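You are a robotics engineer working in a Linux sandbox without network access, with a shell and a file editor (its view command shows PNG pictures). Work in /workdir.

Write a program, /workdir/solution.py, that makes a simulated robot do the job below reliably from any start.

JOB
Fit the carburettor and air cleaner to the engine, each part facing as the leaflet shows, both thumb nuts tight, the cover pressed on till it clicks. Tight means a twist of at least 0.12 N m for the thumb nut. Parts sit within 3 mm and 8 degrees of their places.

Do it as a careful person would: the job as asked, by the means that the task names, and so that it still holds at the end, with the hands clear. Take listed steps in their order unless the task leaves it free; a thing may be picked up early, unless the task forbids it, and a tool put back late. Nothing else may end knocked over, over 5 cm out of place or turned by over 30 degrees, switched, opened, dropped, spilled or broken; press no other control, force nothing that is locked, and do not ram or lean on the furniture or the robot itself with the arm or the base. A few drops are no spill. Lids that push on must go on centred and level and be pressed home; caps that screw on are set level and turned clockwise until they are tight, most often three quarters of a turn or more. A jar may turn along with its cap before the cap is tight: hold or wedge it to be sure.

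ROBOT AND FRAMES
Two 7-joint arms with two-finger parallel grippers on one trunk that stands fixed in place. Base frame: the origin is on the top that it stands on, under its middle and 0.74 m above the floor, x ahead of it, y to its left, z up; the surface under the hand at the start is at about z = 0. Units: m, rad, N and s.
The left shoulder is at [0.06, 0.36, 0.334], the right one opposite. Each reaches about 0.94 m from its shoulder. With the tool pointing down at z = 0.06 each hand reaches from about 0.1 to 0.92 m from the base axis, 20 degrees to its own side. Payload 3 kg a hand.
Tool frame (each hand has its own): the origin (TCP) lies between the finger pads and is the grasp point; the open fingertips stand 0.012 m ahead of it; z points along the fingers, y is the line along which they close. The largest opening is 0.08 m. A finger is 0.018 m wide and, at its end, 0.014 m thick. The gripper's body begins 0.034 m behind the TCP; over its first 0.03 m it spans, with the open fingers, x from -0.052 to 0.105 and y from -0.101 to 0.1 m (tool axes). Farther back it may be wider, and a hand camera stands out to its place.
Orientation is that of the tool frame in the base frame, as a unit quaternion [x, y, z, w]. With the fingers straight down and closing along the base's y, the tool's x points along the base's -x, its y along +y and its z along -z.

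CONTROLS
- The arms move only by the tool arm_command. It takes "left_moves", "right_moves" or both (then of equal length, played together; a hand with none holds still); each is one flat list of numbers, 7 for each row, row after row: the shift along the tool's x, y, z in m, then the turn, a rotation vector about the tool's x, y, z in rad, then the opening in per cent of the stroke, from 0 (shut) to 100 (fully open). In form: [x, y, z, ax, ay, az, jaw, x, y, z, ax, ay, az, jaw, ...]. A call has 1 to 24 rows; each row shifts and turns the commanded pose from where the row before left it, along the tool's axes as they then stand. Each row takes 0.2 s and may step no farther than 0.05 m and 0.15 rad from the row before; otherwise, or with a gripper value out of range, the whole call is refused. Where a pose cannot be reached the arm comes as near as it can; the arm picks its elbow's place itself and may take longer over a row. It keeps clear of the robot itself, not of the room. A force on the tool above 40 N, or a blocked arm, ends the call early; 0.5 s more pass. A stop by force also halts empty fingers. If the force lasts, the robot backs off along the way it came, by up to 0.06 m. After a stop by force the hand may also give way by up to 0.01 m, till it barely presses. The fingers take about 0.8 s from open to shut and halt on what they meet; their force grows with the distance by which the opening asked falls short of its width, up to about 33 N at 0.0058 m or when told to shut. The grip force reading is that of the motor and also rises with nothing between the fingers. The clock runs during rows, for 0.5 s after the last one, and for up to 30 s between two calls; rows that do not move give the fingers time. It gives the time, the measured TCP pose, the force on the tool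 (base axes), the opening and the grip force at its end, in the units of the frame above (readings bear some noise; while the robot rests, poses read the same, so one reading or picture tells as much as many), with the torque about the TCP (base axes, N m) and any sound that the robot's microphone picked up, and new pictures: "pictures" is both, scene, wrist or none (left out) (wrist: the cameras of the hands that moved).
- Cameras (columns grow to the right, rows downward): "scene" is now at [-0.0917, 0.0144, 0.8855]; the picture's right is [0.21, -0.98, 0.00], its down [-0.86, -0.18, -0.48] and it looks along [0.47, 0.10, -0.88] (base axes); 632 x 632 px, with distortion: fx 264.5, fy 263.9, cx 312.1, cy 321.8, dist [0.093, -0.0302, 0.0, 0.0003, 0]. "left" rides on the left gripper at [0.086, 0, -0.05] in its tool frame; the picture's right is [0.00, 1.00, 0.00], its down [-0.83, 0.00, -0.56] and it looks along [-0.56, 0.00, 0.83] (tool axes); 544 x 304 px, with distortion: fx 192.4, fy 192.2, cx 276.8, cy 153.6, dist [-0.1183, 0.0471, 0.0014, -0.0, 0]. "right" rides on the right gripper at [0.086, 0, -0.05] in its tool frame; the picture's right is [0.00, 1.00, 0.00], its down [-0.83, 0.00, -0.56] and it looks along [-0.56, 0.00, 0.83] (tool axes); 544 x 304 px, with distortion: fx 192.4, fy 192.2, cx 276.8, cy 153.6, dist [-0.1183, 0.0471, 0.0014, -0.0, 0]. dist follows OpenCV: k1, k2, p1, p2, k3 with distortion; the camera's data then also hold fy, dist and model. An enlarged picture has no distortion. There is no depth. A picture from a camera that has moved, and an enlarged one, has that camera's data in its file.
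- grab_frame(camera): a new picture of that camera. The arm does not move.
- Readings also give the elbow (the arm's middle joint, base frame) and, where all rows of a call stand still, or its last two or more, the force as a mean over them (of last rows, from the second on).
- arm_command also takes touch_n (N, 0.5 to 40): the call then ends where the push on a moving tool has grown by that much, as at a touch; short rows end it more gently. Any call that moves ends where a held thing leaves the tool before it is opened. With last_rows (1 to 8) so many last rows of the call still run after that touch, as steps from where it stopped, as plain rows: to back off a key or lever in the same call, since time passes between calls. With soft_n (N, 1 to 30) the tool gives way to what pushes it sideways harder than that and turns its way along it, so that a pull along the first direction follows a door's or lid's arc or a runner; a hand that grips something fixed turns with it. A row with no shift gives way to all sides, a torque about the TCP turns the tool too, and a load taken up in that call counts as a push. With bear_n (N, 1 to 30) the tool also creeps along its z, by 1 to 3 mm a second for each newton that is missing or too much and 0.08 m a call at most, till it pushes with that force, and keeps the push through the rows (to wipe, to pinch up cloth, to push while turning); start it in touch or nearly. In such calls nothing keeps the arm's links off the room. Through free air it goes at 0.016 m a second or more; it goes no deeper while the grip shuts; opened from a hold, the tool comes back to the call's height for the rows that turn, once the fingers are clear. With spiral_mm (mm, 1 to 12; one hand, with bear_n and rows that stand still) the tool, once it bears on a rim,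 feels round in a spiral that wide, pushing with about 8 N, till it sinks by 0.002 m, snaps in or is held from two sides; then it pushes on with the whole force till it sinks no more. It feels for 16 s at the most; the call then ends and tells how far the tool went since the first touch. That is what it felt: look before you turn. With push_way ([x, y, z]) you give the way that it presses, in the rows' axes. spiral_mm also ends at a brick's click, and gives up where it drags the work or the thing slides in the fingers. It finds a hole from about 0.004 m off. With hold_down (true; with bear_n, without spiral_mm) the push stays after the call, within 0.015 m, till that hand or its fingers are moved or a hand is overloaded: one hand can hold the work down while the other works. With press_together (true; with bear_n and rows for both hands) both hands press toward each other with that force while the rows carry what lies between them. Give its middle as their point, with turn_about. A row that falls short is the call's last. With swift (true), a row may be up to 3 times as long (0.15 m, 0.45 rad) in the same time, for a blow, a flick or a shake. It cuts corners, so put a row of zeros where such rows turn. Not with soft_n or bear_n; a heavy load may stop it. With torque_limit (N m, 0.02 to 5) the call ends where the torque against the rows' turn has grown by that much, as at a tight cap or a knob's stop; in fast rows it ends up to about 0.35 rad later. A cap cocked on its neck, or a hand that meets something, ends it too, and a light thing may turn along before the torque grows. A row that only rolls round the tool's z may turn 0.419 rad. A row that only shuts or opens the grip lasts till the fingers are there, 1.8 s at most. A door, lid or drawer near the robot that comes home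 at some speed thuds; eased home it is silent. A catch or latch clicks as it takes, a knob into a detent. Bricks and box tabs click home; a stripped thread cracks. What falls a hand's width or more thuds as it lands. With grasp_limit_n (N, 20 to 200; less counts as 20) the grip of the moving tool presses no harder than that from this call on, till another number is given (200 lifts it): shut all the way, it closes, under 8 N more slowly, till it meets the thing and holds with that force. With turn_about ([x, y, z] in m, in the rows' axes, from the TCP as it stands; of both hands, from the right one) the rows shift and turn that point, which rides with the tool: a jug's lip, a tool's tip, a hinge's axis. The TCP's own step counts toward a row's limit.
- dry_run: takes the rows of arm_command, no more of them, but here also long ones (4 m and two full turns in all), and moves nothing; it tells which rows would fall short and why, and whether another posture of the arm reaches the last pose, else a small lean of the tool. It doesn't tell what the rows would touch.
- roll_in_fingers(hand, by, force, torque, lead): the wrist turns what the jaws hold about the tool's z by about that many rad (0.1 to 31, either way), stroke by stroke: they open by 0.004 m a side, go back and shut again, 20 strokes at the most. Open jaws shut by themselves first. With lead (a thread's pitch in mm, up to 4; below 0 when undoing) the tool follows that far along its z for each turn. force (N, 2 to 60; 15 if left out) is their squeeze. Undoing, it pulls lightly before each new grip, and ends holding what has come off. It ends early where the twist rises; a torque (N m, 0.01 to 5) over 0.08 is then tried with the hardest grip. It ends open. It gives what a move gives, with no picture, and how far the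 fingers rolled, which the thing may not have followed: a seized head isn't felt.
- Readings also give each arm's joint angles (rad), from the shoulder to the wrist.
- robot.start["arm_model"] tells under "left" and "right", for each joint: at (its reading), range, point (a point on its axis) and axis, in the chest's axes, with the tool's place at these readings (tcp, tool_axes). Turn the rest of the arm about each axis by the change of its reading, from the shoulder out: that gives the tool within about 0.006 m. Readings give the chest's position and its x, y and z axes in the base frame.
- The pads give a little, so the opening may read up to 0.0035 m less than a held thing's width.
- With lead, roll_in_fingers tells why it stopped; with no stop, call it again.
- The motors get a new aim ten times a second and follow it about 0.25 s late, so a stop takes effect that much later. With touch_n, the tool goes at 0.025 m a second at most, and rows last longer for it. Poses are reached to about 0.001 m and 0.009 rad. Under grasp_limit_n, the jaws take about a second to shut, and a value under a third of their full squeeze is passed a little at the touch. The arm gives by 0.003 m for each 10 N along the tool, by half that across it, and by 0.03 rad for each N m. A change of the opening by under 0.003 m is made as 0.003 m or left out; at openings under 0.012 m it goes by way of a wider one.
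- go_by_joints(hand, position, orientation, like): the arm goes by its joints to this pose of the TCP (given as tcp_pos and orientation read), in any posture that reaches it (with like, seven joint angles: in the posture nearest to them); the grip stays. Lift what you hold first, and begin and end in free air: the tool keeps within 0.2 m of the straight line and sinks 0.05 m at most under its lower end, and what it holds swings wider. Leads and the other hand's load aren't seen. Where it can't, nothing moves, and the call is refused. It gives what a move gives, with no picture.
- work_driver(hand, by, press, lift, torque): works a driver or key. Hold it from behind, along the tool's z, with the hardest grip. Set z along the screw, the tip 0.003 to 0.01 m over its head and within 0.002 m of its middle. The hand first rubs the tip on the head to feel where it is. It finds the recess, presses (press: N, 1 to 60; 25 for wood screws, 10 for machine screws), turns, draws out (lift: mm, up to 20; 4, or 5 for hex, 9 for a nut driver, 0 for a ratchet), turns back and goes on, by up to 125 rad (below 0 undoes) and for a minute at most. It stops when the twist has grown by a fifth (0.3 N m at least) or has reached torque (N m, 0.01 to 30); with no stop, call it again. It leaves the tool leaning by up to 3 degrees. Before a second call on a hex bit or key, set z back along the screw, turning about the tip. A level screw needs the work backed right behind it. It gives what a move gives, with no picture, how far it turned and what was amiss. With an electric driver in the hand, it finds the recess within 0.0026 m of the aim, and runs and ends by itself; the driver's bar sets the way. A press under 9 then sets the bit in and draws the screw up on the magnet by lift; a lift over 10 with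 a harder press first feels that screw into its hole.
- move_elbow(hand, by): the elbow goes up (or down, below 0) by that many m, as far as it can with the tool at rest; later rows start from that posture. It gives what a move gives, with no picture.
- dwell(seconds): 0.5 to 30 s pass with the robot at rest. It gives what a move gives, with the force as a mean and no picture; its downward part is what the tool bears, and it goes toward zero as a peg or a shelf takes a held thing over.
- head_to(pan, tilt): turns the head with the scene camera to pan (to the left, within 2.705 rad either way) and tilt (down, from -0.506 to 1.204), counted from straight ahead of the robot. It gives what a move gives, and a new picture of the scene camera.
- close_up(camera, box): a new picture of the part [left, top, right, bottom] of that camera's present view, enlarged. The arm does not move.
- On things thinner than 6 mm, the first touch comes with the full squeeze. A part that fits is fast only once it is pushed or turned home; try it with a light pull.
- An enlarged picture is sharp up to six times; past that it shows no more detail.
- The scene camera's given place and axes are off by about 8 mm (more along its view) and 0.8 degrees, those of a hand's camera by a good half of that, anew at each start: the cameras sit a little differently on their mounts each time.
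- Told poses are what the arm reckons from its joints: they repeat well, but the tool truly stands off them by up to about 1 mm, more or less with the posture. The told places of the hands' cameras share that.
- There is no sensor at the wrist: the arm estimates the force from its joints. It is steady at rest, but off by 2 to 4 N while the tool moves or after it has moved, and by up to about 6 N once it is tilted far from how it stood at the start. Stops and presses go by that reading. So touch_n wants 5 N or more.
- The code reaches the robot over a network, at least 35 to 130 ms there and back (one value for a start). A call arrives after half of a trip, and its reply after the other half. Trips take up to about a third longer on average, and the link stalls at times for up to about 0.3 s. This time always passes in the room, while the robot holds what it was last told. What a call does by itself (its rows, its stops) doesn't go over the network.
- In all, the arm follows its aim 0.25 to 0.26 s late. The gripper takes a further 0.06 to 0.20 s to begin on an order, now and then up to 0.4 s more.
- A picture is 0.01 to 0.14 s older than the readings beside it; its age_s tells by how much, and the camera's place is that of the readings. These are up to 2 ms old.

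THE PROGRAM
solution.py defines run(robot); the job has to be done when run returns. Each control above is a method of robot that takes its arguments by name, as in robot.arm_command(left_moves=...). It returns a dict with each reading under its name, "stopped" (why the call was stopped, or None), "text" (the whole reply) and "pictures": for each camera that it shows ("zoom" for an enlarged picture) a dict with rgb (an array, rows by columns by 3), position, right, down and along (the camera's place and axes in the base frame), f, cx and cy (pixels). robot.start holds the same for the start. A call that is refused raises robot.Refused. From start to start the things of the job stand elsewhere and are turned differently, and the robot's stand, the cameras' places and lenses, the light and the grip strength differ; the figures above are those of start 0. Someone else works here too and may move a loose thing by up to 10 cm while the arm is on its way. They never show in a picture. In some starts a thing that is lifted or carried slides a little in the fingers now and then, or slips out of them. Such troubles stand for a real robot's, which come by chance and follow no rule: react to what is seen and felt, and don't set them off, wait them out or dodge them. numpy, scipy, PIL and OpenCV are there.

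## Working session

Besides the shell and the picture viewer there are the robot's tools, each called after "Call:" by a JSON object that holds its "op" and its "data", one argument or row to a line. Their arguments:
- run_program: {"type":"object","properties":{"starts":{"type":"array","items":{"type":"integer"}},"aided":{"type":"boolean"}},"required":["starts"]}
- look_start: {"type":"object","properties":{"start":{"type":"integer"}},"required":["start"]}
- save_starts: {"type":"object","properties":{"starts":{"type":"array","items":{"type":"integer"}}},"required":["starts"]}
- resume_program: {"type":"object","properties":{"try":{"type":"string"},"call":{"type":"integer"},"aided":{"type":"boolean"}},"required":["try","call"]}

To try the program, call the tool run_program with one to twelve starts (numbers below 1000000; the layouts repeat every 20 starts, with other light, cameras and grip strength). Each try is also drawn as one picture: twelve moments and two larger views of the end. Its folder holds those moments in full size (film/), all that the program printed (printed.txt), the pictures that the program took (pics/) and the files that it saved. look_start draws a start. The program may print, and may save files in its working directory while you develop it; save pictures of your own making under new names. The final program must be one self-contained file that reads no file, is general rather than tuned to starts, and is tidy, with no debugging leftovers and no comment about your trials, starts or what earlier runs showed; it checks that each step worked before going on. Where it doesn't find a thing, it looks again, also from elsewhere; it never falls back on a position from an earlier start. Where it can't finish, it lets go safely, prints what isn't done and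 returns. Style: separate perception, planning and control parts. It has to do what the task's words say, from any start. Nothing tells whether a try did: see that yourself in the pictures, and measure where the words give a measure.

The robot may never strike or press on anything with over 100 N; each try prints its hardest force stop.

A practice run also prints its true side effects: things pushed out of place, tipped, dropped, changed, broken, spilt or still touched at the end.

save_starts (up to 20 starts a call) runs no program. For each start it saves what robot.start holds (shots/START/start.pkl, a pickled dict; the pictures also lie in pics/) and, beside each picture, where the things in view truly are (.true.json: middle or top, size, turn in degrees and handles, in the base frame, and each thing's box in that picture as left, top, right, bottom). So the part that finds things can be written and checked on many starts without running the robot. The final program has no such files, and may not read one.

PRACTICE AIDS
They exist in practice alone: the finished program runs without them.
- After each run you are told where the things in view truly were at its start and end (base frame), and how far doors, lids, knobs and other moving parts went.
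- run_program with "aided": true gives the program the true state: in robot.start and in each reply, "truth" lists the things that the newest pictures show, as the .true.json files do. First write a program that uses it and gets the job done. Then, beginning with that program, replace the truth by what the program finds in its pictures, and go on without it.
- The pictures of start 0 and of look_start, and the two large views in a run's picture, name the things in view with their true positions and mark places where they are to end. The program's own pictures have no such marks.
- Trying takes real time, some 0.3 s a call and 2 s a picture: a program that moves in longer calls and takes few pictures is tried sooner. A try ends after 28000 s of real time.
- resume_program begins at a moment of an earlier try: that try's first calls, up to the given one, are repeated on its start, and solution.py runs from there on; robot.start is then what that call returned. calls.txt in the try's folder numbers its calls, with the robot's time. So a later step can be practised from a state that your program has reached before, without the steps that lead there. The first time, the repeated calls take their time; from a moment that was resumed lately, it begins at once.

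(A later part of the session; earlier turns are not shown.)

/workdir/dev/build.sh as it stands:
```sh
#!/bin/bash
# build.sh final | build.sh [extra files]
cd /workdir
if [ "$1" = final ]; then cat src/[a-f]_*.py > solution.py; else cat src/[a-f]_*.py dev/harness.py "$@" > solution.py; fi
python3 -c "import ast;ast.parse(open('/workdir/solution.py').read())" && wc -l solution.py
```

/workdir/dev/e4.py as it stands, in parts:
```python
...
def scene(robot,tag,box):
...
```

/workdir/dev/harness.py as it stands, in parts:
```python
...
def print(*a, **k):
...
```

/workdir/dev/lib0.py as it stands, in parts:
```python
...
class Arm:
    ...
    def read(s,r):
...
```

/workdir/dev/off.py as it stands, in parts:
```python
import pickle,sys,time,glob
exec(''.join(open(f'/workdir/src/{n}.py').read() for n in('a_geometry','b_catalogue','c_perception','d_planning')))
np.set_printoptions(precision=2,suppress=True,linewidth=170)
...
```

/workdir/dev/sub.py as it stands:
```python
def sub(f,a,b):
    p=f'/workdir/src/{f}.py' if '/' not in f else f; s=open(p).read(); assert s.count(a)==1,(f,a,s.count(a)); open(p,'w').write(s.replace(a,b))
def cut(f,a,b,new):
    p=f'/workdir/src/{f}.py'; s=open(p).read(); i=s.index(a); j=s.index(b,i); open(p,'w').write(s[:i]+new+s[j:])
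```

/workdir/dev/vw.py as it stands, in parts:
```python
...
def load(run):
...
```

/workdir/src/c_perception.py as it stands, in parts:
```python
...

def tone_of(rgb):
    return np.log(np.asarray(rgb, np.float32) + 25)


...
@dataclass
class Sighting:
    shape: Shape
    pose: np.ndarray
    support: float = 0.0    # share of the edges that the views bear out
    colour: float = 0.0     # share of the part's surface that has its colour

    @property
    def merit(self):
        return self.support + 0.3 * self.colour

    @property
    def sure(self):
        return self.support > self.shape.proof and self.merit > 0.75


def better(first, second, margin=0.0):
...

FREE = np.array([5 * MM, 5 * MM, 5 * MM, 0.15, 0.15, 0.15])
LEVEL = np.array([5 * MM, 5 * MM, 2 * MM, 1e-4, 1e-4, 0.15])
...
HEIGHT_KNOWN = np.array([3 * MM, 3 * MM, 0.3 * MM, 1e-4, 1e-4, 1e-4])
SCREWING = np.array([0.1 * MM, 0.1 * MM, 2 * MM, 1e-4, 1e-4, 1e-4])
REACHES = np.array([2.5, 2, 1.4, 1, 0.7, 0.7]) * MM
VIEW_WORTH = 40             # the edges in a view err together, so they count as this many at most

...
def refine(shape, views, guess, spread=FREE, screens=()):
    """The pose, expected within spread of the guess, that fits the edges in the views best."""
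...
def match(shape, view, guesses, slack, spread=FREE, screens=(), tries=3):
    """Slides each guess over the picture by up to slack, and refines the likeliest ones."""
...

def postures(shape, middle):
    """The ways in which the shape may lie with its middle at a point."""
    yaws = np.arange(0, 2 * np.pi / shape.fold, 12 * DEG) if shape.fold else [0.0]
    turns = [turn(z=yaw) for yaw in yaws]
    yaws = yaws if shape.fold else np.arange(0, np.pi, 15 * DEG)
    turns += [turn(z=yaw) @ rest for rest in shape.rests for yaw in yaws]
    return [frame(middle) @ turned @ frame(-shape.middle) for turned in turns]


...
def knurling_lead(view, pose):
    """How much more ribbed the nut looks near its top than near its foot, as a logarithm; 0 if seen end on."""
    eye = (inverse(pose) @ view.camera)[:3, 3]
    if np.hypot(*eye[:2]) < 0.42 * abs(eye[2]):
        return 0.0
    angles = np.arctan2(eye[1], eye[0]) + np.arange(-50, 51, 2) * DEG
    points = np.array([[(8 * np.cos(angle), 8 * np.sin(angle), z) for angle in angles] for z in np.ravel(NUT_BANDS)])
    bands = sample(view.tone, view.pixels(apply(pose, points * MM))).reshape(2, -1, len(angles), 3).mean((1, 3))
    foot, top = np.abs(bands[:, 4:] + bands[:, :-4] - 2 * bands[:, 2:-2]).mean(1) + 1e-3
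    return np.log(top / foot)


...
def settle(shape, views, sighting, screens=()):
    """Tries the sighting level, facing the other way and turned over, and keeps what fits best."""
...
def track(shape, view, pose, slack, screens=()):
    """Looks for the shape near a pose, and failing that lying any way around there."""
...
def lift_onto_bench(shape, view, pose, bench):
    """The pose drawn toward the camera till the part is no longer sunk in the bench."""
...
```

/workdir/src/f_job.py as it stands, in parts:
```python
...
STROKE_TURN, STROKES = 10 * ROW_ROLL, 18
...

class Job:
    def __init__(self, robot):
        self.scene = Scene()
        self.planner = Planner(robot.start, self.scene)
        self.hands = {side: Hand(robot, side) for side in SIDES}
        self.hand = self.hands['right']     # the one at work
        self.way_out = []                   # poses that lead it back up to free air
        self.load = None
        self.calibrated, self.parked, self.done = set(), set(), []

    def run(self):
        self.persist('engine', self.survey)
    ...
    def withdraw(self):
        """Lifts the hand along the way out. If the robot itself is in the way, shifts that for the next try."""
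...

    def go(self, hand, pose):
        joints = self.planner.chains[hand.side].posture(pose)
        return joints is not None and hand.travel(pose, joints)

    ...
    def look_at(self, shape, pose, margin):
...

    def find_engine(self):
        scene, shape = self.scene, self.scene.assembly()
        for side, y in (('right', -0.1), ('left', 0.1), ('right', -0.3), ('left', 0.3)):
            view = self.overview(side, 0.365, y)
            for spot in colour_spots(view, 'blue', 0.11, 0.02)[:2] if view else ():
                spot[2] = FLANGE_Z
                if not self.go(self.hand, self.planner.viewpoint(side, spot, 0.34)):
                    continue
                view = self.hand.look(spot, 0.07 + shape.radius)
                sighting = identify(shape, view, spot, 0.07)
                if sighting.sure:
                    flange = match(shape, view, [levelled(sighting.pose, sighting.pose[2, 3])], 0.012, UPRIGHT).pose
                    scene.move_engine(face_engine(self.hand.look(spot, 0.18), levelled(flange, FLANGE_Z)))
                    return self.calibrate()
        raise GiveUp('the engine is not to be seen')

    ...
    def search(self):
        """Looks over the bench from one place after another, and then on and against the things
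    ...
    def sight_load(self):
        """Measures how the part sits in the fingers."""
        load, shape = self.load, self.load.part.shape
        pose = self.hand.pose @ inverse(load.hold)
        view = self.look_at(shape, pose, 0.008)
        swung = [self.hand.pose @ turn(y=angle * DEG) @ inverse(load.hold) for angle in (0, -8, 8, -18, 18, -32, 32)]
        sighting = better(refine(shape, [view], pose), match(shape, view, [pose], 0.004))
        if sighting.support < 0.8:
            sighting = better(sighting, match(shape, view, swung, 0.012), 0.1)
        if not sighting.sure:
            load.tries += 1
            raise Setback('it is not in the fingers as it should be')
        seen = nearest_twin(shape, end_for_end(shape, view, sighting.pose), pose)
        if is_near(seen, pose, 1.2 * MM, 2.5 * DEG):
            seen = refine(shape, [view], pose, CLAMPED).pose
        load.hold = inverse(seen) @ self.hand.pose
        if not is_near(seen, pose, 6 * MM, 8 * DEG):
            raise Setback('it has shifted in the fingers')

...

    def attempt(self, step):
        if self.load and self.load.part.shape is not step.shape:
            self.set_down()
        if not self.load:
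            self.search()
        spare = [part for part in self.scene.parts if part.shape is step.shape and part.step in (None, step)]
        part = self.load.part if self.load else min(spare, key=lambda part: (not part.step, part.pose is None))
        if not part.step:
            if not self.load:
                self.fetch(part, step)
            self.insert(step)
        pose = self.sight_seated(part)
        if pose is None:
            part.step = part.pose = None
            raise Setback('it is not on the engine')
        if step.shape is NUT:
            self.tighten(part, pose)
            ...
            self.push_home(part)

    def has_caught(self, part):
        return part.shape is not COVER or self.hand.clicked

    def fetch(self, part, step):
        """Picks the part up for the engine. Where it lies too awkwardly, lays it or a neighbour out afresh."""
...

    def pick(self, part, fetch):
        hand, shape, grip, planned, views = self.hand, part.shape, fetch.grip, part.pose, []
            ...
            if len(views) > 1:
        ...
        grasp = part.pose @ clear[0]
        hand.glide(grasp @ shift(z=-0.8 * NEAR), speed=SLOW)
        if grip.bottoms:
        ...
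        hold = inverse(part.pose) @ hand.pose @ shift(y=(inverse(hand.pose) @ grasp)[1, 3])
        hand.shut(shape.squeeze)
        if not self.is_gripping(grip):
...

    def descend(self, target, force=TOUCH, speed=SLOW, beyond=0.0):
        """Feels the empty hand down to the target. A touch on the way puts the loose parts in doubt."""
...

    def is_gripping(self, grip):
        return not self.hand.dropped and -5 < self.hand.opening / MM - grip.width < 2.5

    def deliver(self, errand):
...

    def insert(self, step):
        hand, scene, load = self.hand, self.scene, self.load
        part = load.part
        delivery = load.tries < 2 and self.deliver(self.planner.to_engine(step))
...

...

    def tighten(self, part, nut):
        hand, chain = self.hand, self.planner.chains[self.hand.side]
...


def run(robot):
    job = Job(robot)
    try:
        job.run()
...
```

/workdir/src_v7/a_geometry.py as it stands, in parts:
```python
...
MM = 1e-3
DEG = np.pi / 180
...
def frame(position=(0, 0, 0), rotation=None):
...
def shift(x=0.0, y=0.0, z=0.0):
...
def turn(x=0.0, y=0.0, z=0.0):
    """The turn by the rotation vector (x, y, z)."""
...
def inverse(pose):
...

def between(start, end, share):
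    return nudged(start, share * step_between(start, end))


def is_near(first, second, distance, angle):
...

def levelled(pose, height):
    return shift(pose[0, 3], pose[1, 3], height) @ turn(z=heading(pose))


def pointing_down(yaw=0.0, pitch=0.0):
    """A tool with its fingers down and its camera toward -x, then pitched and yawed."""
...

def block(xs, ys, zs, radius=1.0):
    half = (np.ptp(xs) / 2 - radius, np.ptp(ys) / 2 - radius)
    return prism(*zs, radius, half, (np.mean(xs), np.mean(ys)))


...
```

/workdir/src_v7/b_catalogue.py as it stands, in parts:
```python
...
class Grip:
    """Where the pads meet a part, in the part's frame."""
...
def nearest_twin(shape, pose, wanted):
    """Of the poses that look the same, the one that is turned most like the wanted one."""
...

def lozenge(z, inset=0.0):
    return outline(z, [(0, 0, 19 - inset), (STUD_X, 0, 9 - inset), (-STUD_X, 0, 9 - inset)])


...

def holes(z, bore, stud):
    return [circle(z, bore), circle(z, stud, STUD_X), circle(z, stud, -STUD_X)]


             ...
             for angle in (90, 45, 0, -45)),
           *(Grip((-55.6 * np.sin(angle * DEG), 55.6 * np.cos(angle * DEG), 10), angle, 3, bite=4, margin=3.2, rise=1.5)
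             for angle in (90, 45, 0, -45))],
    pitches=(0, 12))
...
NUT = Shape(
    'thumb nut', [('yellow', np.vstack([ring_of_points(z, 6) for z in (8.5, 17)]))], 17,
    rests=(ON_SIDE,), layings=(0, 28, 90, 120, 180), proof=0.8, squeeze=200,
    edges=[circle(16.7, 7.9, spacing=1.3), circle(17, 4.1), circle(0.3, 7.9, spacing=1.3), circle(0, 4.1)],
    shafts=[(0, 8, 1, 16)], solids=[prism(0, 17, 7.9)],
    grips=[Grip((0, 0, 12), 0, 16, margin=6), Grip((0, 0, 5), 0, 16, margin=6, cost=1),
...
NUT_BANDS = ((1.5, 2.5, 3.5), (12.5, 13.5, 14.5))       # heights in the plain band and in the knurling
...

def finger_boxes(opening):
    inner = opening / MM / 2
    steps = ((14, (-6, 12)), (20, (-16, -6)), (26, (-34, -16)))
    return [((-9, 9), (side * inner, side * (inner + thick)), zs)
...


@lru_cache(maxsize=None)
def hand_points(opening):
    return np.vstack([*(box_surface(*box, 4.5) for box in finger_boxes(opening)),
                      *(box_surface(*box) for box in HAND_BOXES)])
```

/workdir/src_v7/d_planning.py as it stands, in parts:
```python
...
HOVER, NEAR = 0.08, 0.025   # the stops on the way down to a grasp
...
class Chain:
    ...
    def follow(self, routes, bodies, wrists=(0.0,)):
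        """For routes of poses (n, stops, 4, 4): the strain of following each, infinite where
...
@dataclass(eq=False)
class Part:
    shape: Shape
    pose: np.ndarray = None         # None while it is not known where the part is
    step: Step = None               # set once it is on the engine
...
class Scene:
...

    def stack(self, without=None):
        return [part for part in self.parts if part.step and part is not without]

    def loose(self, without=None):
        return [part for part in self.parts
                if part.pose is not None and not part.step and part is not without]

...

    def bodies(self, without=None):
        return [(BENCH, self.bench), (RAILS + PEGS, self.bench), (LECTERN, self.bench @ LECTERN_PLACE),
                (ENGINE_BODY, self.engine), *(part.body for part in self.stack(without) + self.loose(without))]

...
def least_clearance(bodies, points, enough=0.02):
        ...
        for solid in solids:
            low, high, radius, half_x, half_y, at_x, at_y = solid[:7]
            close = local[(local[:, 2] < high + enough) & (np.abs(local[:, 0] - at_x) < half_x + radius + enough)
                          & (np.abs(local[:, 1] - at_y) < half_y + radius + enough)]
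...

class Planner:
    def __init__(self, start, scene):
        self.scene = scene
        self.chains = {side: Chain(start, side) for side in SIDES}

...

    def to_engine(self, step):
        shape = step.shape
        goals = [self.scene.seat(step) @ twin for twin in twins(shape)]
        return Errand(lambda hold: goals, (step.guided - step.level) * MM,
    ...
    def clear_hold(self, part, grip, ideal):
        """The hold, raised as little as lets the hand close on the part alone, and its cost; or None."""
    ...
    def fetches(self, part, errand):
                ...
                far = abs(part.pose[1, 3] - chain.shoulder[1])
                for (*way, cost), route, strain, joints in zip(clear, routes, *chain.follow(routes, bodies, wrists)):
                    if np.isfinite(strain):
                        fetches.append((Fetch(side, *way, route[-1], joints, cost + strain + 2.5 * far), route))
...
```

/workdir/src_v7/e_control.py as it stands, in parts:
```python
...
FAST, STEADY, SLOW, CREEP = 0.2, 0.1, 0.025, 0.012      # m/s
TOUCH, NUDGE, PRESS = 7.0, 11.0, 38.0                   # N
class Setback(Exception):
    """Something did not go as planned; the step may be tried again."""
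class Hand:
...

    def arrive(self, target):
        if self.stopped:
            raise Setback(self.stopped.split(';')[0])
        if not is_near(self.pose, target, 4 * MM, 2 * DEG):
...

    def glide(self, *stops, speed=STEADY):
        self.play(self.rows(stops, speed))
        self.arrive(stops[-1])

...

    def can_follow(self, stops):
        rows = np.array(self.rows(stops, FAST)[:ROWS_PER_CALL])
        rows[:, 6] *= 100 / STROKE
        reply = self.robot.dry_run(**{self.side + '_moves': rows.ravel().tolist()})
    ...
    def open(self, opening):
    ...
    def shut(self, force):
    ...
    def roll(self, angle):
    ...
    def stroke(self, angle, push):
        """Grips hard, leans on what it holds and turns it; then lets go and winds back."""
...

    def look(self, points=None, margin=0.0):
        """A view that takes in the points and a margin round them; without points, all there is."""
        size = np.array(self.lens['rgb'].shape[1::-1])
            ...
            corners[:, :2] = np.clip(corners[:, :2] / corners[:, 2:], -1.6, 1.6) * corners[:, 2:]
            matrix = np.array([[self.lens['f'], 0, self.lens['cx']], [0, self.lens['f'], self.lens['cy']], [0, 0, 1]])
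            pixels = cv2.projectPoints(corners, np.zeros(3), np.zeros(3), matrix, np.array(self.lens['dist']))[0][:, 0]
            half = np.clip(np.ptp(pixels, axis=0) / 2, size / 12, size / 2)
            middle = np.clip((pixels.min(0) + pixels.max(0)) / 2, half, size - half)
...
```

```bash
cd /workdir && python3 - <<'E'
exec(open('/workdir/dev/sub.py').read())
A,B,C,D,E_,F='a_geometry','b_catalogue','c_perception','d_planning','e_control','f_job'
sub(A,'''def between(start, end, share):
''','''def between(start, end, share):
    """The pose that lies this share of the way from one to another."""
''')
sub(A,'''def levelled(pose, height):
''','''def levelled(pose, height):
    """The pose stood upright at a height."""
''')
sub(A,'''def block(xs, ys, zs, radius=1.0):
''','''def block(xs, ys, zs, radius=1.0):
    """A box with rounded upright edges."""
''')
sub(B,'''def lozenge(z, inset=0.0):
''','''def lozenge(z, inset=0.0):
    """The outline that the flange, the gaskets and the insulator share."""
''')
sub(B,'''def holes(z, bore, stud):
''','''def holes(z, bore, stud):
    """The rims of the bore and of the two stud holes, from their radii."""
''')
sub(B,'''           *(Grip((-55.6 * np.sin(angle * DEG), 55.6 * np.cos(angle * DEG), 10), angle, 3, bite=4, margin=3.2, rise=1.5)
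             for angle in (90, 45, 0, -45))],''','''           *(Grip((-55.6 * np.sin(angle * DEG), 55.6 * np.cos(angle * DEG), 10), angle, 3,
                  bite=4, margin=3.2, rise=1.5) for angle in (90, 45, 0, -45))],''')
sub(B,'''def finger_boxes(opening):
''','''def finger_boxes(opening):
    """The x, y and z ranges of the boxes that make up the fingers."""
''')
sub(B,'''def hand_points(opening):
''','''def hand_points(opening):
    """Points all over the hand, to check what it would touch."""
''')
sub(C,'''def tone_of(rgb):
''','''def tone_of(rgb):
    """Colours on a logarithmic scale, where light and colour cast are mere offsets."""
''')
sub(C,'''class Sighting:
''','''class Sighting:
    """A pose of a shape, and how well the pictures agree with it."""
''')
sub(C,'''FREE = np.array([5 * MM''','''# How far a fit may stray from its guess: along x, y and z, and about them.
FREE = np.array([5 * MM''')
sub(C,'''REACHES = np.array([2.5, 2, 1.4, 1, 0.7, 0.7]) * MM
''','''
REACHES = np.array([2.5, 2, 1.4, 1, 0.7, 0.7]) * MM     # of the search for edges, round after round
''')
sub(C,'''    points = np.array([[(8 * np.cos(angle), 8 * np.sin(angle), z) for angle in angles] for z in np.ravel(NUT_BANDS)])
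''','''    points = np.array([[(8 * np.cos(angle), 8 * np.sin(angle), z) for angle in angles]
                       for z in np.ravel(NUT_BANDS)])
''')
sub(D,'''class Part:
''','''class Part:
    """One piece of the kit."""
''')
sub(D,'''    def stack(self, without=None):
''','''    def stack(self, without=None):
        """The parts that are on the engine."""
''')
sub(D,'''    def loose(self, without=None):
''','''    def loose(self, without=None):
        """The parts that have been seen lying about."""
''')
sub(D,'''    def bodies(self, without=None):
''','''    def bodies(self, without=None):
        """All that the hand could touch, as solids with their pose: bench, fittings, lectern, engine, parts."""
''')
sub(D,'''            low, high, radius, half_x, half_y, at_x, at_y = solid[:7]
''','''            high, radius, half_x, half_y, at_x, at_y = solid[1:7]
''')
sub(D,'''class Planner:
''','''class Planner:
    """Chooses arms, grips, routes and viewpoints for the scene as it stands."""

''')
sub(D,'''    def to_engine(self, step):
''','''    def to_engine(self, step):
        """The errand that brings a step's part to its seat."""
''')
sub(D,'''                for (*way, cost), route, strain, joints in zip(clear, routes, *chain.follow(routes, bodies, wrists)):
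''','''                strains, postures = chain.follow(routes, bodies, wrists)
                for (*way, cost), route, strain, joints in zip(clear, routes, strains, postures):
'''.replace('postures','angles'))
sub(E_,'''    def arrive(self, target):
''','''    def arrive(self, target):
        """Checks that the last move ended at the target."""
''')
sub(E_,'''    def glide(self, *stops, speed=STEADY):
''','''    def glide(self, *stops, speed=STEADY):
        """Moves along straight lines through the stops."""
''')
sub(E_,'''    def can_follow(self, stops):
''','''    def can_follow(self, stops):
        """Asks the robot whether the stops are in reach, without moving."""
''')
sub(E_,'''    def look(self, points=None, margin=0.0):
''','''    def raw_pixels(self, points):
        """Where points in the camera's frame lie in its plain, distorted picture."""
        lens = self.lens
        matrix = np.array([[lens['f'], 0, lens['cx']], [0, lens['f'], lens['cy']], [0, 0, 1]])
        return cv2.projectPoints(points, np.zeros(3), np.zeros(3), matrix, np.array(lens['dist']))[0][:, 0]

    def look(self, points=None, margin=0.0):
''')
cut(E_,"            matrix = np.array([[self.lens['f']","            half = np.clip","            pixels = self.raw_pixels(corners)\n")
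sub(F,'''class Job:
''','''class Job:
    """Works through the leaflet, one hand at a time, and checks each step before the next."""

''')
sub(F,'''    def go(self, hand, pose):
''','''    def go(self, hand, pose):
        """Takes a hand to a pose in free air. Returns whether it can get there."""
''')
sub(F,'''    def find_engine(self):
''','''    def find_engine(self):
        """Looks for the engine's blue stand from one place after another, and then closely at its flange."""
''')
sub(F,'''        swung = [self.hand.pose @ turn(y=angle * DEG) @ inverse(load.hold) for angle in (0, -8, 8, -18, 18, -32, 32)]
''','''        swung = [self.hand.pose @ turn(y=angle * DEG) @ inverse(load.hold)
                 for angle in (0, -8, 8, -18, 18, -32, 32)]
''')
sub(F,'''    def attempt(self, step):
''','''    def attempt(self, step):
        """Carries a step on from wherever it stands: find, fetch, insert, check, and make fast."""
''')
sub(F,'''    def has_caught(self, part):
''','''    def has_caught(self, part):
        """Whether the part has been heard to click, if it is one that must."""
''')
cut(F,'''    def pick(self, part, fetch):''','''        hand.glide(grasp @ shift(z=-0.8 * NEAR), speed=SLOW)''','''    def close_in(self, part, fetch):
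        """Brings the hand down over the part in two stages, with a look after each. Returns the grasp."""
        hand, shape, planned, views = self.hand, part.shape, part.pose, []
        for back, move in ((HOVER, partial(hand.glide, speed=FAST)), (NEAR, partial(self.descend, force=NUDGE))):
            self.way_out.insert(0, hand.aim)
            move(part.pose @ fetch.hold @ shift(z=-back))
            views.append(self.look_at(shape, part.pose, 0.015))
            sighting = track(shape, views[-1], part.pose, 0.012)
            if not sighting.sure:
                part.pose = None
                raise Setback('it is no longer where it was')
            if len(views) > 1:
                joint = better(*(refine(shape, views, pose) for pose in (sighting.pose, part.pose)))
                sighting = better(settle(shape, views, joint), sighting, 0.15)
            seen = lift_onto_bench(shape, views[-1], sighting.pose, self.scene.bench)
            part.pose = nearest_twin(shape, seen, planned)
            clear = self.planner.clear_hold(part, fetch.grip, fetch.ideal)
            if not clear or not is_near(part.pose, planned, 0.015, 12 * DEG):
                raise Setback('it lies otherwise than it seemed')
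        return part.pose @ clear[0]

    def pick(self, part, fetch):
        """Goes down from the gate, grips the part and lifts it."""
        hand, grip = self.hand, fetch.grip
        hand.jaws, hand.clicked, hand.dropped = grip.opening, False, False
        part.misses.append(part.pose @ fetch.hold)
        grasp = self.close_in(part, fetch)
''')
sub(F,"        hand.shut(shape.squeeze)","        hand.shut(part.shape.squeeze)")
sub(F,'''    def is_gripping(self, grip):
''','''    def is_gripping(self, grip):
        """Whether the jaws stand at the part's width, and nothing has left them."""
''')
sub(F,'''    def insert(self, step):
''','''    def insert(self, step):
        """Lines the load up over the engine, lowers it to its seat and lets go; the cover is pressed on."""
''')
cut(F,'''    def tighten(self, part, nut):''','''def run(robot):''','''    def straddle(self, nut, seat):
        """Sets the open fingers round a nut on its stud, wound back for a stroke. Returns the nut's pose."""
        hand, chain = self.hand, self.planner.chains[self.hand.side]
        reach = seat[:2, 3] - chain.shoulder[:2]
        tool = frame(seat[:3, 3] + (0, 0, NUT.height + 2 * MM)) @ pointing_down(np.arctan2(reach[1], reach[0]))
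        gate = shift(z=0.07) @ tool
        if not self.go(hand, gate):
            raise Setback('the nut is out of reach')
        hand.jaws = NUT.grips[0].release + 2 * MM
        self.way_out = [gate]
        hand.glide(shift(z=0.025) @ tool)
        nut = match(NUT, self.look_at(NUT, nut, 0.008), [levelled(nut, nut[2, 3])], 0.003, LEVEL).pose
        tool[:2, 3] = (nut[:2, 3] + seat[:2, 3]) / 2
        hand.glide(shift(z=0.022) @ tool, speed=SLOW)
        self.descend(tool)
        middle = (chain.low[6] + chain.high[6]) / 2
        hand.roll((middle - hand.joints[6]) * chain.roll_sense - STROKE_TURN / 2)
        return nut

    def tighten(self, part, nut):
        """Turns a nut clockwise with the hardest grip, watching it sink, till it sits and will turn no more."""
        seat = self.scene.seat(part.step)
        nut = self.straddle(nut, seat)
        sighting = match(NUT, self.look_at(NUT, nut, 0.008), [nut], 0.004, HEIGHT_KNOWN)
        heights = []
        while sighting.sure and len(heights) < STROKES:
            self.hand.stroke(STROKE_TURN, 1.0 * MM)
            sighting = refine(NUT, [self.look_at(NUT, sighting.pose, 0.008)], sighting.pose, SCREWING)
            heights.append(sighting.pose[2, 3] - seat[2, 3])
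            # The fingers twist it as hard as they can once they have slid round it for two strokes.
            stalled = len(heights) > 2 and heights[-3] - heights[-1] < 0.6 * MM
            if sighting.sure and stalled and heights[-1] < 2.5 * MM:
                return self.withdraw()
        raise Setback('it is not seen to run down')


''')
sub(F,'''def run(robot):
''','''def run(robot):
    """Does the job, or leaves things safe and tells what is still to do."""
''')
E
dev/build.sh final && awk 'length>116{print FILENAME":"FNR": "length}' src/*.py; python3 dev/t4.py 0 2 2>&1 | tail -30 | cut -c1-150
```

```text
1904 solution.py
layout 0
  gasket            0.3s kind 0 right ang   0 relpitch   0 tilt  0 cost 1.91+0.08 drop  5 back   5 [ 1.2  0.6 -0.1  1.2  0.   1.3 -0.4] 
  insulator block   1.1s kind 1 left  ang  27 relpitch  60 tilt 40 cost 4.14+0.13 drop  7 back  86 [-1.8  0.6  2.2  2.5 -0.8  1.8  0.2] [415. 490.  10
  baffle plate      0.3s kind 0 left  ang  90 relpitch  12 tilt 12 cost 1.35+0.33 drop 13 back  26 [-0.6 -0.5  0.1  2.7 -0.1  1.2 -0.5] 
  gasket            0.3s kind 0 left  ang   0 relpitch  22 tilt 22 cost 1.58+0.55 drop 31 back  55 [-0.2 -0.6  0.   2.8  0.4  1.1  1.2] 
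  carburettor       0.2s kind 0 left  ang  90 relpitch   0 tilt  0 cost 0.31+0.25 drop  0 back  10 [-0.1 -0.4 -0.   2.6 -0.   1.  -2.1] 
  filter base       0.3s kind 0 right ang  45 relpitch   0 tilt  0 cost 0.94+0.01 drop  0 back  63 [ 0.6  0.   0.1  2.1 -0.   1.  -1.6] 
  thumb nut         1.8s kind 3 right ang   0 relpitch  97 tilt  7 cost 2.01+0.02 drop  0 back  27 [ 1.2  0.1 -0.   2.   0.1  1.1  1.1] [415.   -30.  
  thumb nut         0.7s kind 0 right ang   0 relpitch   0 tilt  0 cost 1.11+0.00 drop  0 back   1 [ 1.2 -0.4  0.   2.6  0.   1.  -1. ] 
  filter element    0.8s kind 0 right ang   0 relpitch   0 tilt  0 cost 0.34+0.00 drop  0 back  52 [ 0.2 -0.3  0.   2.4  0.   1.  -0.9] 
  pre-filter sleeve 0.9s kind 0 right ang   0 relpitch   0 tilt  0 cost 0.86+0.17 drop 11 back  58 [ 0.9 -0.3  0.   2.5  0.   1.  -1.2] 
  filter cover      0.4s kind 0 left  ang   0 relpitch   0 tilt  7 cost 1.55+0.16 drop  0 back  66 [ 1.3  0.1 -0.   2.1 -0.1  1.  -0.9] 
layout 2
  gasket            0.4s kind 0 right ang   0 relpitch   0 tilt  0 cost 1.65+0.09 drop  5 back   5 [ 1.2  0.3 -0.1  1.8  0.   1.1 -0.4] 
  insulator block   1.0s kind 1 left  ang  90 relpitch  60 tilt 39 cost 3.18+0.16 drop  8 back  70 [-0.2 -0.2 -0.2  2.4  0.1  1.6 -0.1] [295. 310.  10
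  baffle plate      0.4s kind 0 left  ang  90 relpitch  22 tilt 22 cost 1.45+0.24 drop 11 back  41 [-0.2 -0.4  0.1  2.5 -0.   1.4 -0.2] 
  gasket            0.3s kind 0 left  ang   0 relpitch   0 tilt  0 cost 0.99+0.47 drop 28 back  16 [ 0.4 -0.6  0.   2.8  0.   1.  -1.2] 
  carburettor       0.2s kind 0 left  ang  90 relpitch   0 tilt  0 cost 0.29+0.13 drop  0 back  10 [-0.1 -0.5  0.1  2.7  0.1  1.   0. ] 
  filter base       0.4s kind 0 right ang  45 relpitch   0 tilt  0 cost 0.71+0.02 drop  0 back  63 [ 0.4 -0.1  0.1  2.3  0.   1.  -1.8] 
  thumb nut         0.4s kind 0 right ang   0 relpitch  32 tilt 32 cost 2.66+0.02 drop  0 back  49 [ 2.1 -0.2 -0.7  2.4 -0.9  0.9 -1.3] 
  thumb nut         0.8s kind 0 right ang   0 relpitch   0 tilt  0 cost 1.11+0.01 drop  0 back   1 [ 1.1 -0.5 -0.   2.7 -0.   1.  -0.5] 
  filter element    0.7s kind 0 right ang   0 relpitch   0 tilt  0 cost 0.14+0.01 drop  0 back  52 [ 0.  -0.3  0.   2.5  0.   1.  -1.3] 
  pre-filter sleeve 0.9s kind 0 right ang   0 relpitch   0 tilt  0 cost 1.08+0.17 drop 11 back  58 [ 1.  -0.6 -0.1  2.8 -0.1  1.  -1.7] 
  filter cover      0.4s kind 0 left  ang   0 relpitch  22 tilt 14 cost 2.43+0.02 drop  0 back 100 [1.1 1.  0.  0.5 0.1 1.8 0.7] 
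```

```bash
cd /workdir && cat > dev/t32.py <<'E'
import glob,re,sys,numpy as np
run2,last,ends,bias=[],[],[],[]
for f in sorted(sum((glob.glob(f'/workdir/runs/{r}_start*/log.txt') for r in sys.argv[1:]),[])):
    seqs=[];cur=[]
    for l in open(f):
        m=re.search(r'(?:tighten|straddle) (match|refine) thumb nut sup ([\d.]+) col [\d.]+ \[\s*\S+\s+\S+\s+([\d.]+)\s*\].*ERR \[\s*\S+\s+\S+\s+(\S+)\s*\] true tilt \d+ yaw (\S+)',l)
        if m:
            if m.group(1)=='match':
                if len(cur)>1: seqs.append(cur)
                cur=[]
            cur.append((float(m.group(3)),float(m.group(5)),float(m.group(4))))
    if len(cur)>1: seqs.append(cur)
    for s in seqs:
        s=np.array(s); rot=(-np.diff(s[:,1])+10)%360-10; z=s[1:,0]
        for k in range(2,len(z)):
            if rot[k]>215 and rot[k-1]>215: run2.append(z[k-2]-z[k])
        last.append(rot[-1]); ends.append(z[-1]-165)
        if abs(rot[-1])>6: print(f.split('/')[-2],rot[-4:],z[-4:].round(1))
print('running two-stroke drop: n',len(run2),'mean %.2f sd %.2f'%(np.mean(run2),np.std(run2)),np.sort(run2)[:8].round(1))
print('last stroke rotation',np.sort(last).astype(int)); print('end heights',np.sort(ends).round(1))
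E
python3 dev/t32.py 021 027 028
```

```text
021_start98 [234. 233. 229.  59.] [166.9 166.2 165.5 165.7]
027_start119 [238. 235. 238.  45.] [167.  166.8 166.  166.2]
027_start125 [236. 238. 238. 237.] [167.7 167.  166.3 166.4]
028_start130 [233. 237. 234.  64.] [167.5 166.8 166.3 166.2]
028_start136 [237. 235.  44.  14.] [166.7 166.1 166.1 166. ]
028_start138 [237. 238. 236.  48.] [167.3 166.6 166.  166.1]
running two-stroke drop: n 497 mean 1.31 sd 0.17 [0.2 0.6 0.8 0.9 0.9 0.9 0.9 0.9]
last stroke rotation [  0   0   0   0   0   0   0   0   0   0   0   0   0   0   0   0   0   0
   0   0   0   0   0   0   0   0   1   1   1   1   1   1   1   1   1   1
   1   1   1   1   1   1   1   1   1   1   1   1   1   1   1   1   1   1
   2   2   2   2   2   2   2   2   2   3   3  14  45  48  59  64 237]
end heights [0.  0.  0.  0.4 0.4 0.5 0.5 0.5 0.5 0.6 0.6 0.6 0.6 0.6 0.6 0.6 0.6 0.7
 0.7 0.7 0.7 0.8 0.8 0.8 0.8 0.9 0.9 0.9 0.9 0.9 0.9 0.9 0.9 1.  1.  1.
 1.  1.  1.  1.  1.  1.1 1.1 1.1 1.1 1.1 1.1 1.1 1.1 1.1 1.1 1.1 1.2 1.2
 1.2 1.2 1.2 1.2 1.3 1.3 1.3 1.3 1.3 1.4 1.4 1.5 1.5 1.7 1.8 2.  2.1]
```

```bash
cd /workdir; grep -n 'tighten' runs/027_start125/log.txt | sed 's/  */ /g' | cut -c1-170; grep 'tighten' runs/028_start130/log.txt | sed 's/  */ /g' | cut -c1-170 | tail -28
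```

```text
322: 315.8 v90 tighten match thumb nut sup 1.00 col 0.77 [ 374.5 -121.7 172.1] tilt 0.0 yaw -90.3 ERR [-0.5 0.3 1.1] true tilt 0 yaw -9.0
326: 319.9 v91 tighten match thumb nut sup 1.00 col 0.53 [ 373.9 -121.9 172.1] tilt 0.0 yaw -90.3 ERR [-1.1 0.1 1.1] true tilt 0 yaw -9.0
328: 326.2 v92 tighten refine thumb nut sup 1.00 col 0.59 [ 373.9 -121.8 171.4] tilt 0.0 yaw -90.3 ERR [-1.1 0.2 1.4] true tilt 0 yaw 116.0
330: 332.3 v93 tighten refine thumb nut sup 1.00 col 0.64 [ 373.9 -121.8 170.8] tilt 0.0 yaw -90.3 ERR [-1.1 0.2 0.8] true tilt 0 yaw -115.0
332: 338.5 v94 tighten refine thumb nut sup 1.00 col 0.55 [ 373.9 -121.9 170.2] tilt 0.0 yaw -90.3 ERR [-1.1 0.1 1.2] true tilt 0 yaw 10.0
334: 344.6 v95 tighten refine thumb nut sup 0.98 col 0.62 [ 373.9 -121.7 169.4] tilt 0.0 yaw -90.3 ERR [-1.1 0.3 0.4] true tilt 0 yaw 139.0
336: 350.7 v96 tighten refine thumb nut sup 1.00 col 0.59 [ 373.9 -121.7 168.8] tilt 0.0 yaw -90.3 ERR [-1.1 0.3 0.8] true tilt 0 yaw -91.0
338: 356.8 v97 tighten refine thumb nut sup 1.00 col 0.53 [ 373.9 -121.7 168.3] tilt 0.0 yaw -90.3 ERR [-1.1 0.3 1.3] true tilt 0 yaw 35.0
340: 362.8 v98 tighten refine thumb nut sup 1.00 col 0.54 [ 373.9 -121.7 167.7] tilt 0.0 yaw -90.3 ERR [-1.1 0.3 0.7] true tilt 0 yaw 161.0
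342: 368.8 v99 tighten refine thumb nut sup 0.99 col 0.59 [ 373.9 -121.8 167.4] tilt 0.0 yaw -90.3 ERR [-1.1 0.2 1.4] true tilt 0 yaw -73.0
344: 374.9 v100 tighten refine thumb nut sup 0.99 col 0.60 [ 373.9 -121.7 166.5] tilt 0.0 yaw -90.3 ERR [-1.1 0.3 1.5] true tilt 0 yaw 49.0
346: 380.9 v101 tighten refine thumb nut sup 0.97 col 0.61 [ 373.8 -121.6 166. ] tilt 0.0 yaw -90.3 ERR [-1.2 0.4 1. ] true tilt 0 yaw -14.0
348: 387.3 v102 tighten refine thumb nut sup 0.99 col 0.66 [ 373.8 -121.7 165.9] tilt 0.0 yaw -90.3 ERR [-1.2 0.3 0.9] true tilt 0 yaw -15.0
350: 393.3 v103 tighten refine thumb nut sup 0.96 col 0.61 [ 373.8 -121.5 165.6] tilt 0.0 yaw -90.3 ERR [-1.2 0.5 0.6] true tilt 0 yaw -15.0
386: 427.6 v110 tighten match thumb nut sup 1.00 col 0.69 [374.4 -77.4 171.7] tilt 0.0 yaw -89.8 ERR [-0.6 0.6 0.7] true tilt 0 yaw 117.0
390: 431.7 v111 tighten match thumb nut sup 1.00 col 0.54 [374.3 -77.9 171.8] tilt 0.0 yaw -89.8 ERR [-0.7 0.1 0.8] true tilt 0 yaw 117.0
392: 437.9 v112 tighten refine thumb nut sup 1.00 col 0.62 [374.3 -77.9 171.3] tilt 0.0 yaw -89.8 ERR [-0.7 0.1 1.3] true tilt 0 yaw -118.0
394: 444.0 v113 tighten refine thumb nut sup 1.00 col 0.61 [374.3 -77.9 170.7] tilt 0.0 yaw -89.8 ERR [-0.7 0.1 0.7] true tilt 0 yaw 6.0
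396: 450.2 v114 tighten refine thumb nut sup 1.00 col 0.60 [374.3 -77.9 169.9] tilt 0.0 yaw -89.8 ERR [-0.7 0.1 0.9] true tilt 0 yaw 129.0
398: 456.4 v115 tighten refine thumb nut sup 0.97 col 0.57 [374.2 -77.8 169.3] tilt 0.0 yaw -89.8 ERR [-0.8 0.2 0.3] true tilt 0 yaw -107.0
400: 462.6 v116 tighten refine thumb nut sup 1.00 col 0.56 [374.2 -77.7 168.9] tilt 0.0 yaw -89.8 ERR [-0.8 0.3 0.9] true tilt 0 yaw 15.0
402: 468.9 v117 tighten refine thumb nut sup 0.99 col 0.62 [374.2 -77.8 167.7] tilt 0.0 yaw -89.8 ERR [-0.8 0.2 0.7] true tilt 0 yaw 139.0
404: 475.4 v118 tighten refine thumb nut sup 0.99 col 0.58 [374.2 -77.8 167. ] tilt 0.0 yaw -89.8 ERR [-0.8 0.2 -0. ] true tilt 0 yaw -99.0
406: 481.8 v119 tighten refine thumb nut sup 0.99 col 0.50 [374.2 -77.8 166.3] tilt 0.0 yaw -89.8 ERR [-0.8 0.2 0.3] true tilt 0 yaw 23.0
408: 488.0 v120 tighten refine thumb nut sup 0.96 col 0.51 [374.2 -77.8 166.4] tilt 0.0 yaw -89.8 ERR [-0.8 0.2 1.4] true tilt 0 yaw 146.0
 268.3 v88 tighten match thumb nut sup 0.99 col 0.04 [374.9 128.5 171.9] tilt 0.0 yaw -90.3 ERR [-0.1 0.5 0.9] true tilt 0 yaw 13.0
 272.6 v89 tighten match thumb nut sup 1.00 col 0.60 [375.8 128. 172.3] tilt 0.0 yaw -90.3 ERR [ 0.8 -0. 1.3] true tilt 0 yaw 13.0
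 278.5 v90 tighten refine thumb nut sup 1.00 col 0.61 [375.8 128. 171.6] tilt 0.0 yaw -90.3 ERR [ 0.8 -0. 1.6] true tilt 0 yaw 136.0
 284.4 v91 tighten refine thumb nut sup 1.00 col 0.64 [375.8 128. 170.9] tilt 0.0 yaw -90.3 ERR [ 0.8 -0. 0.9] true tilt 0 yaw -101.0
 290.4 v92 tighten refine thumb nut sup 0.99 col 0.58 [375.9 127.9 170.4] tilt 0.0 yaw -90.3 ERR [ 0.9 -0.1 1.4] true tilt 0 yaw 23.0
 296.4 v93 tighten refine thumb nut sup 1.00 col 0.59 [375.9 127.9 169.7] tilt 0.0 yaw -90.3 ERR [ 0.9 -0.1 1.7] true tilt 0 yaw 145.0
 302.4 v94 tighten refine thumb nut sup 0.99 col 0.54 [376. 127.8 169.1] tilt 0.0 yaw -90.3 ERR [ 1. -0.2 1.1] true tilt 0 yaw -89.0
 308.3 v95 tighten refine thumb nut sup 0.99 col 0.61 [375.9 127.8 168.4] tilt 0.0 yaw -90.3 ERR [ 0.9 -0.2 1.4] true tilt 0 yaw 37.0
 314.3 v96 tighten refine thumb nut sup 0.99 col 0.62 [376. 127.8 167.7] tilt 0.0 yaw -90.3 ERR [ 1. -0.2 0.7] true tilt 0 yaw 163.0
 320.4 v97 tighten refine thumb nut sup 1.00 col 0.52 [376. 127.8 167. ] tilt 0.0 yaw -90.3 ERR [ 1. -0.2 1. ] true tilt 0 yaw -69.0
 326.2 v98 tighten refine thumb nut sup 1.00 col 0.64 [376. 127.8 166.4] tilt 0.0 yaw -90.3 ERR [ 1. -0.2 1.4] true tilt 0 yaw 57.0
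 332.1 v99 tighten refine thumb nut sup 1.00 col 0.65 [376. 127.9 166.2] tilt 0.0 yaw -90.3 ERR [ 1. -0.1 1.2] true tilt 0 yaw -6.0
 338.1 v100 tighten refine thumb nut sup 0.98 col 0.64 [375.9 127.9 166.3] tilt 0.0 yaw -90.3 ERR [ 0.9 -0.1 1.3] true tilt 0 yaw -8.0
 392.8 v110 tighten match thumb nut sup 1.00 col 0.03 [374.8 171.9 172.4] tilt 0.0 yaw -90.5 ERR [-0.2 -0.1 1.4] true tilt 0 yaw -27.0
 397.2 v111 tighten match thumb nut sup 0.99 col 0.46 [376. 171.8 172.4] tilt 0.0 yaw -90.5 ERR [ 1. -0.2 1.4] true tilt 0 yaw -27.0
 403.3 v112 tighten refine thumb nut sup 0.99 col 0.54 [376. 171.8 171.7] tilt 0.0 yaw -90.5 ERR [ 1. -0.2 1.7] true tilt 0 yaw 95.0
 409.1 v113 tighten refine thumb nut sup 1.00 col 0.63 [376. 171.8 171.1] tilt 0.0 yaw -90.5 ERR [ 1. -0.2 1.1] true tilt 0 yaw -141.0
 415.2 v114 tighten refine thumb nut sup 1.00 col 0.60 [376. 171.8 170.5] tilt 0.0 yaw -90.5 ERR [ 1. -0.2 1.5] true tilt 0 yaw -17.0
 421.5 v115 tighten refine thumb nut sup 0.99 col 0.58 [376. 171.8 169.8] tilt 0.0 yaw -90.5 ERR [ 1. -0.2 1.8] true tilt 0 yaw 105.0
 427.4 v116 tighten refine thumb nut sup 0.99 col 0.58 [376. 171.8 169.1] tilt 0.0 yaw -90.5 ERR [ 1. -0.2 1.1] true tilt 0 yaw -132.0
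 433.2 v117 tighten refine thumb nut sup 1.00 col 0.54 [376. 171.8 168.3] tilt 0.0 yaw -90.5 ERR [ 1. -0.2 1.3] true tilt 0 yaw -1.0
 439.2 v118 tighten refine thumb nut sup 0.99 col 0.59 [376. 171.8 167.5] tilt 0.0 yaw -90.5 ERR [ 1. -0.2 0.5] true tilt 0 yaw 126.0
 445.3 v119 tighten refine thumb nut sup 0.99 col 0.62 [376. 171.8 166.8] tilt 0.0 yaw -90.5 ERR [ 1. -0.2 0.8] true tilt 0 yaw -111.0
 451.3 v120 tighten refine thumb nut sup 0.99 col 0.64 [376.1 171.8 166.3] tilt 0.0 yaw -90.5 ERR [ 1.1 -0.2 1.3] true tilt 0 yaw 15.0
 457.2 v121 tighten refine thumb nut sup 1.00 col 0.70 [376.1 171.7 166.2] tilt 0.0 yaw -90.5 ERR [ 1.1 -0.3 1.2] true tilt 0 yaw -49.0
```

```bash
cd /workdir && python3 - <<'E'
exec(open('/workdir/dev/sub.py').read())
sub('f_job','''            # The fingers twist it as hard as they can once they have slid round it for two strokes.
            stalled = len(heights) > 2 and heights[-3] - heights[-1] < 0.6 * MM
            if sighting.sure and stalled and heights[-1] < 2.5 * MM:
''','''            # A free nut sinks by 2 mm in three strokes. Round a seated one the fingers slide at their full twist.
            stalled = len(heights) > 3 and heights[-4] - heights[-1] < 0.6 * MM
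            if sighting.sure and stalled and heights[-1] < 3.5 * MM:
''')
E
cat > dev/t33.py <<'E'
# last true pose of every part on the engine, relative to its seat
import glob,sys,pickle,numpy as np
Z={'intake gasket':(99,118),'insulator block':(107,),'baffle plate':(127.5,),'new carburettor':(136,),'filter base':(160,),'thumb nut':(165,),'pleated element':(173,),'pre-filter sleeve':(172,),'filter cover':(185,)}
R={}
for f in sorted(sum((glob.glob(f'/workdir/runs/{r}_start*/views.pkl') for r in sys.argv[1:]),[])):
    V=pickle.load(open(f,'rb')); last={}
    for d in V:
        T=d['truth'] or []
        for t in T:
            if t['name']=='short engine': e=np.array(t['centre'])*1e3+(0,-5,0)
        for t in T:
            if t['name'] in Z:
                c=np.array(t['centre'])*1e3
                if np.hypot(*(c-e)[:2])<30 and 90<c[2]<200:
                    z=min(Z[t['name']],key=lambda z:abs(z-c[2])); o=c-e; o[2]=c[2]-z
                    if t['name']=='new carburettor': o-=(-6.3,2.2,0)
                    key=(t['name'],z)
                    if t['name']=='thumb nut': key=(t['name'],int(np.sign(o[1]))); o[1]-=22*key[1]
                    last[key]=(*o,t['tilt'],(t['yaw']+90+90)%180-90 if t['name'] in('intake gasket','insulator block','filter base') else t['yaw']+90 if t['name'] in('baffle plate','new carburettor') else 0)
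    if len(last)!=11: print(f.split('/')[-2],'only',len(last))
    for k,v in last.items():
        R.setdefault(k,[]).append(v)
        if np.linalg.norm(v[:3])>2.2 or v[3]>3 or abs(v[4])>4: print(f.split('/')[-2],k,np.round(v,1))
for k,v in R.items(): v=np.array(v); print(k,len(v),'max |xyz| %.1f tilt %.0f yaw %.0f'%(np.linalg.norm(v[:,:3],axis=1).max(),v[:,3].max(),np.abs(v[:,4]).max()))
E
python3 dev/t33.py 021 027 028
```

```text
Traceback (most recent call last):
  File "/workdir/dev/t33.py", line 14, in <module>
    if np.hypot(*(c-e)[:2])<30 and 90<c[2]<200:
                    ^
NameError: name 'e' is not defined
```

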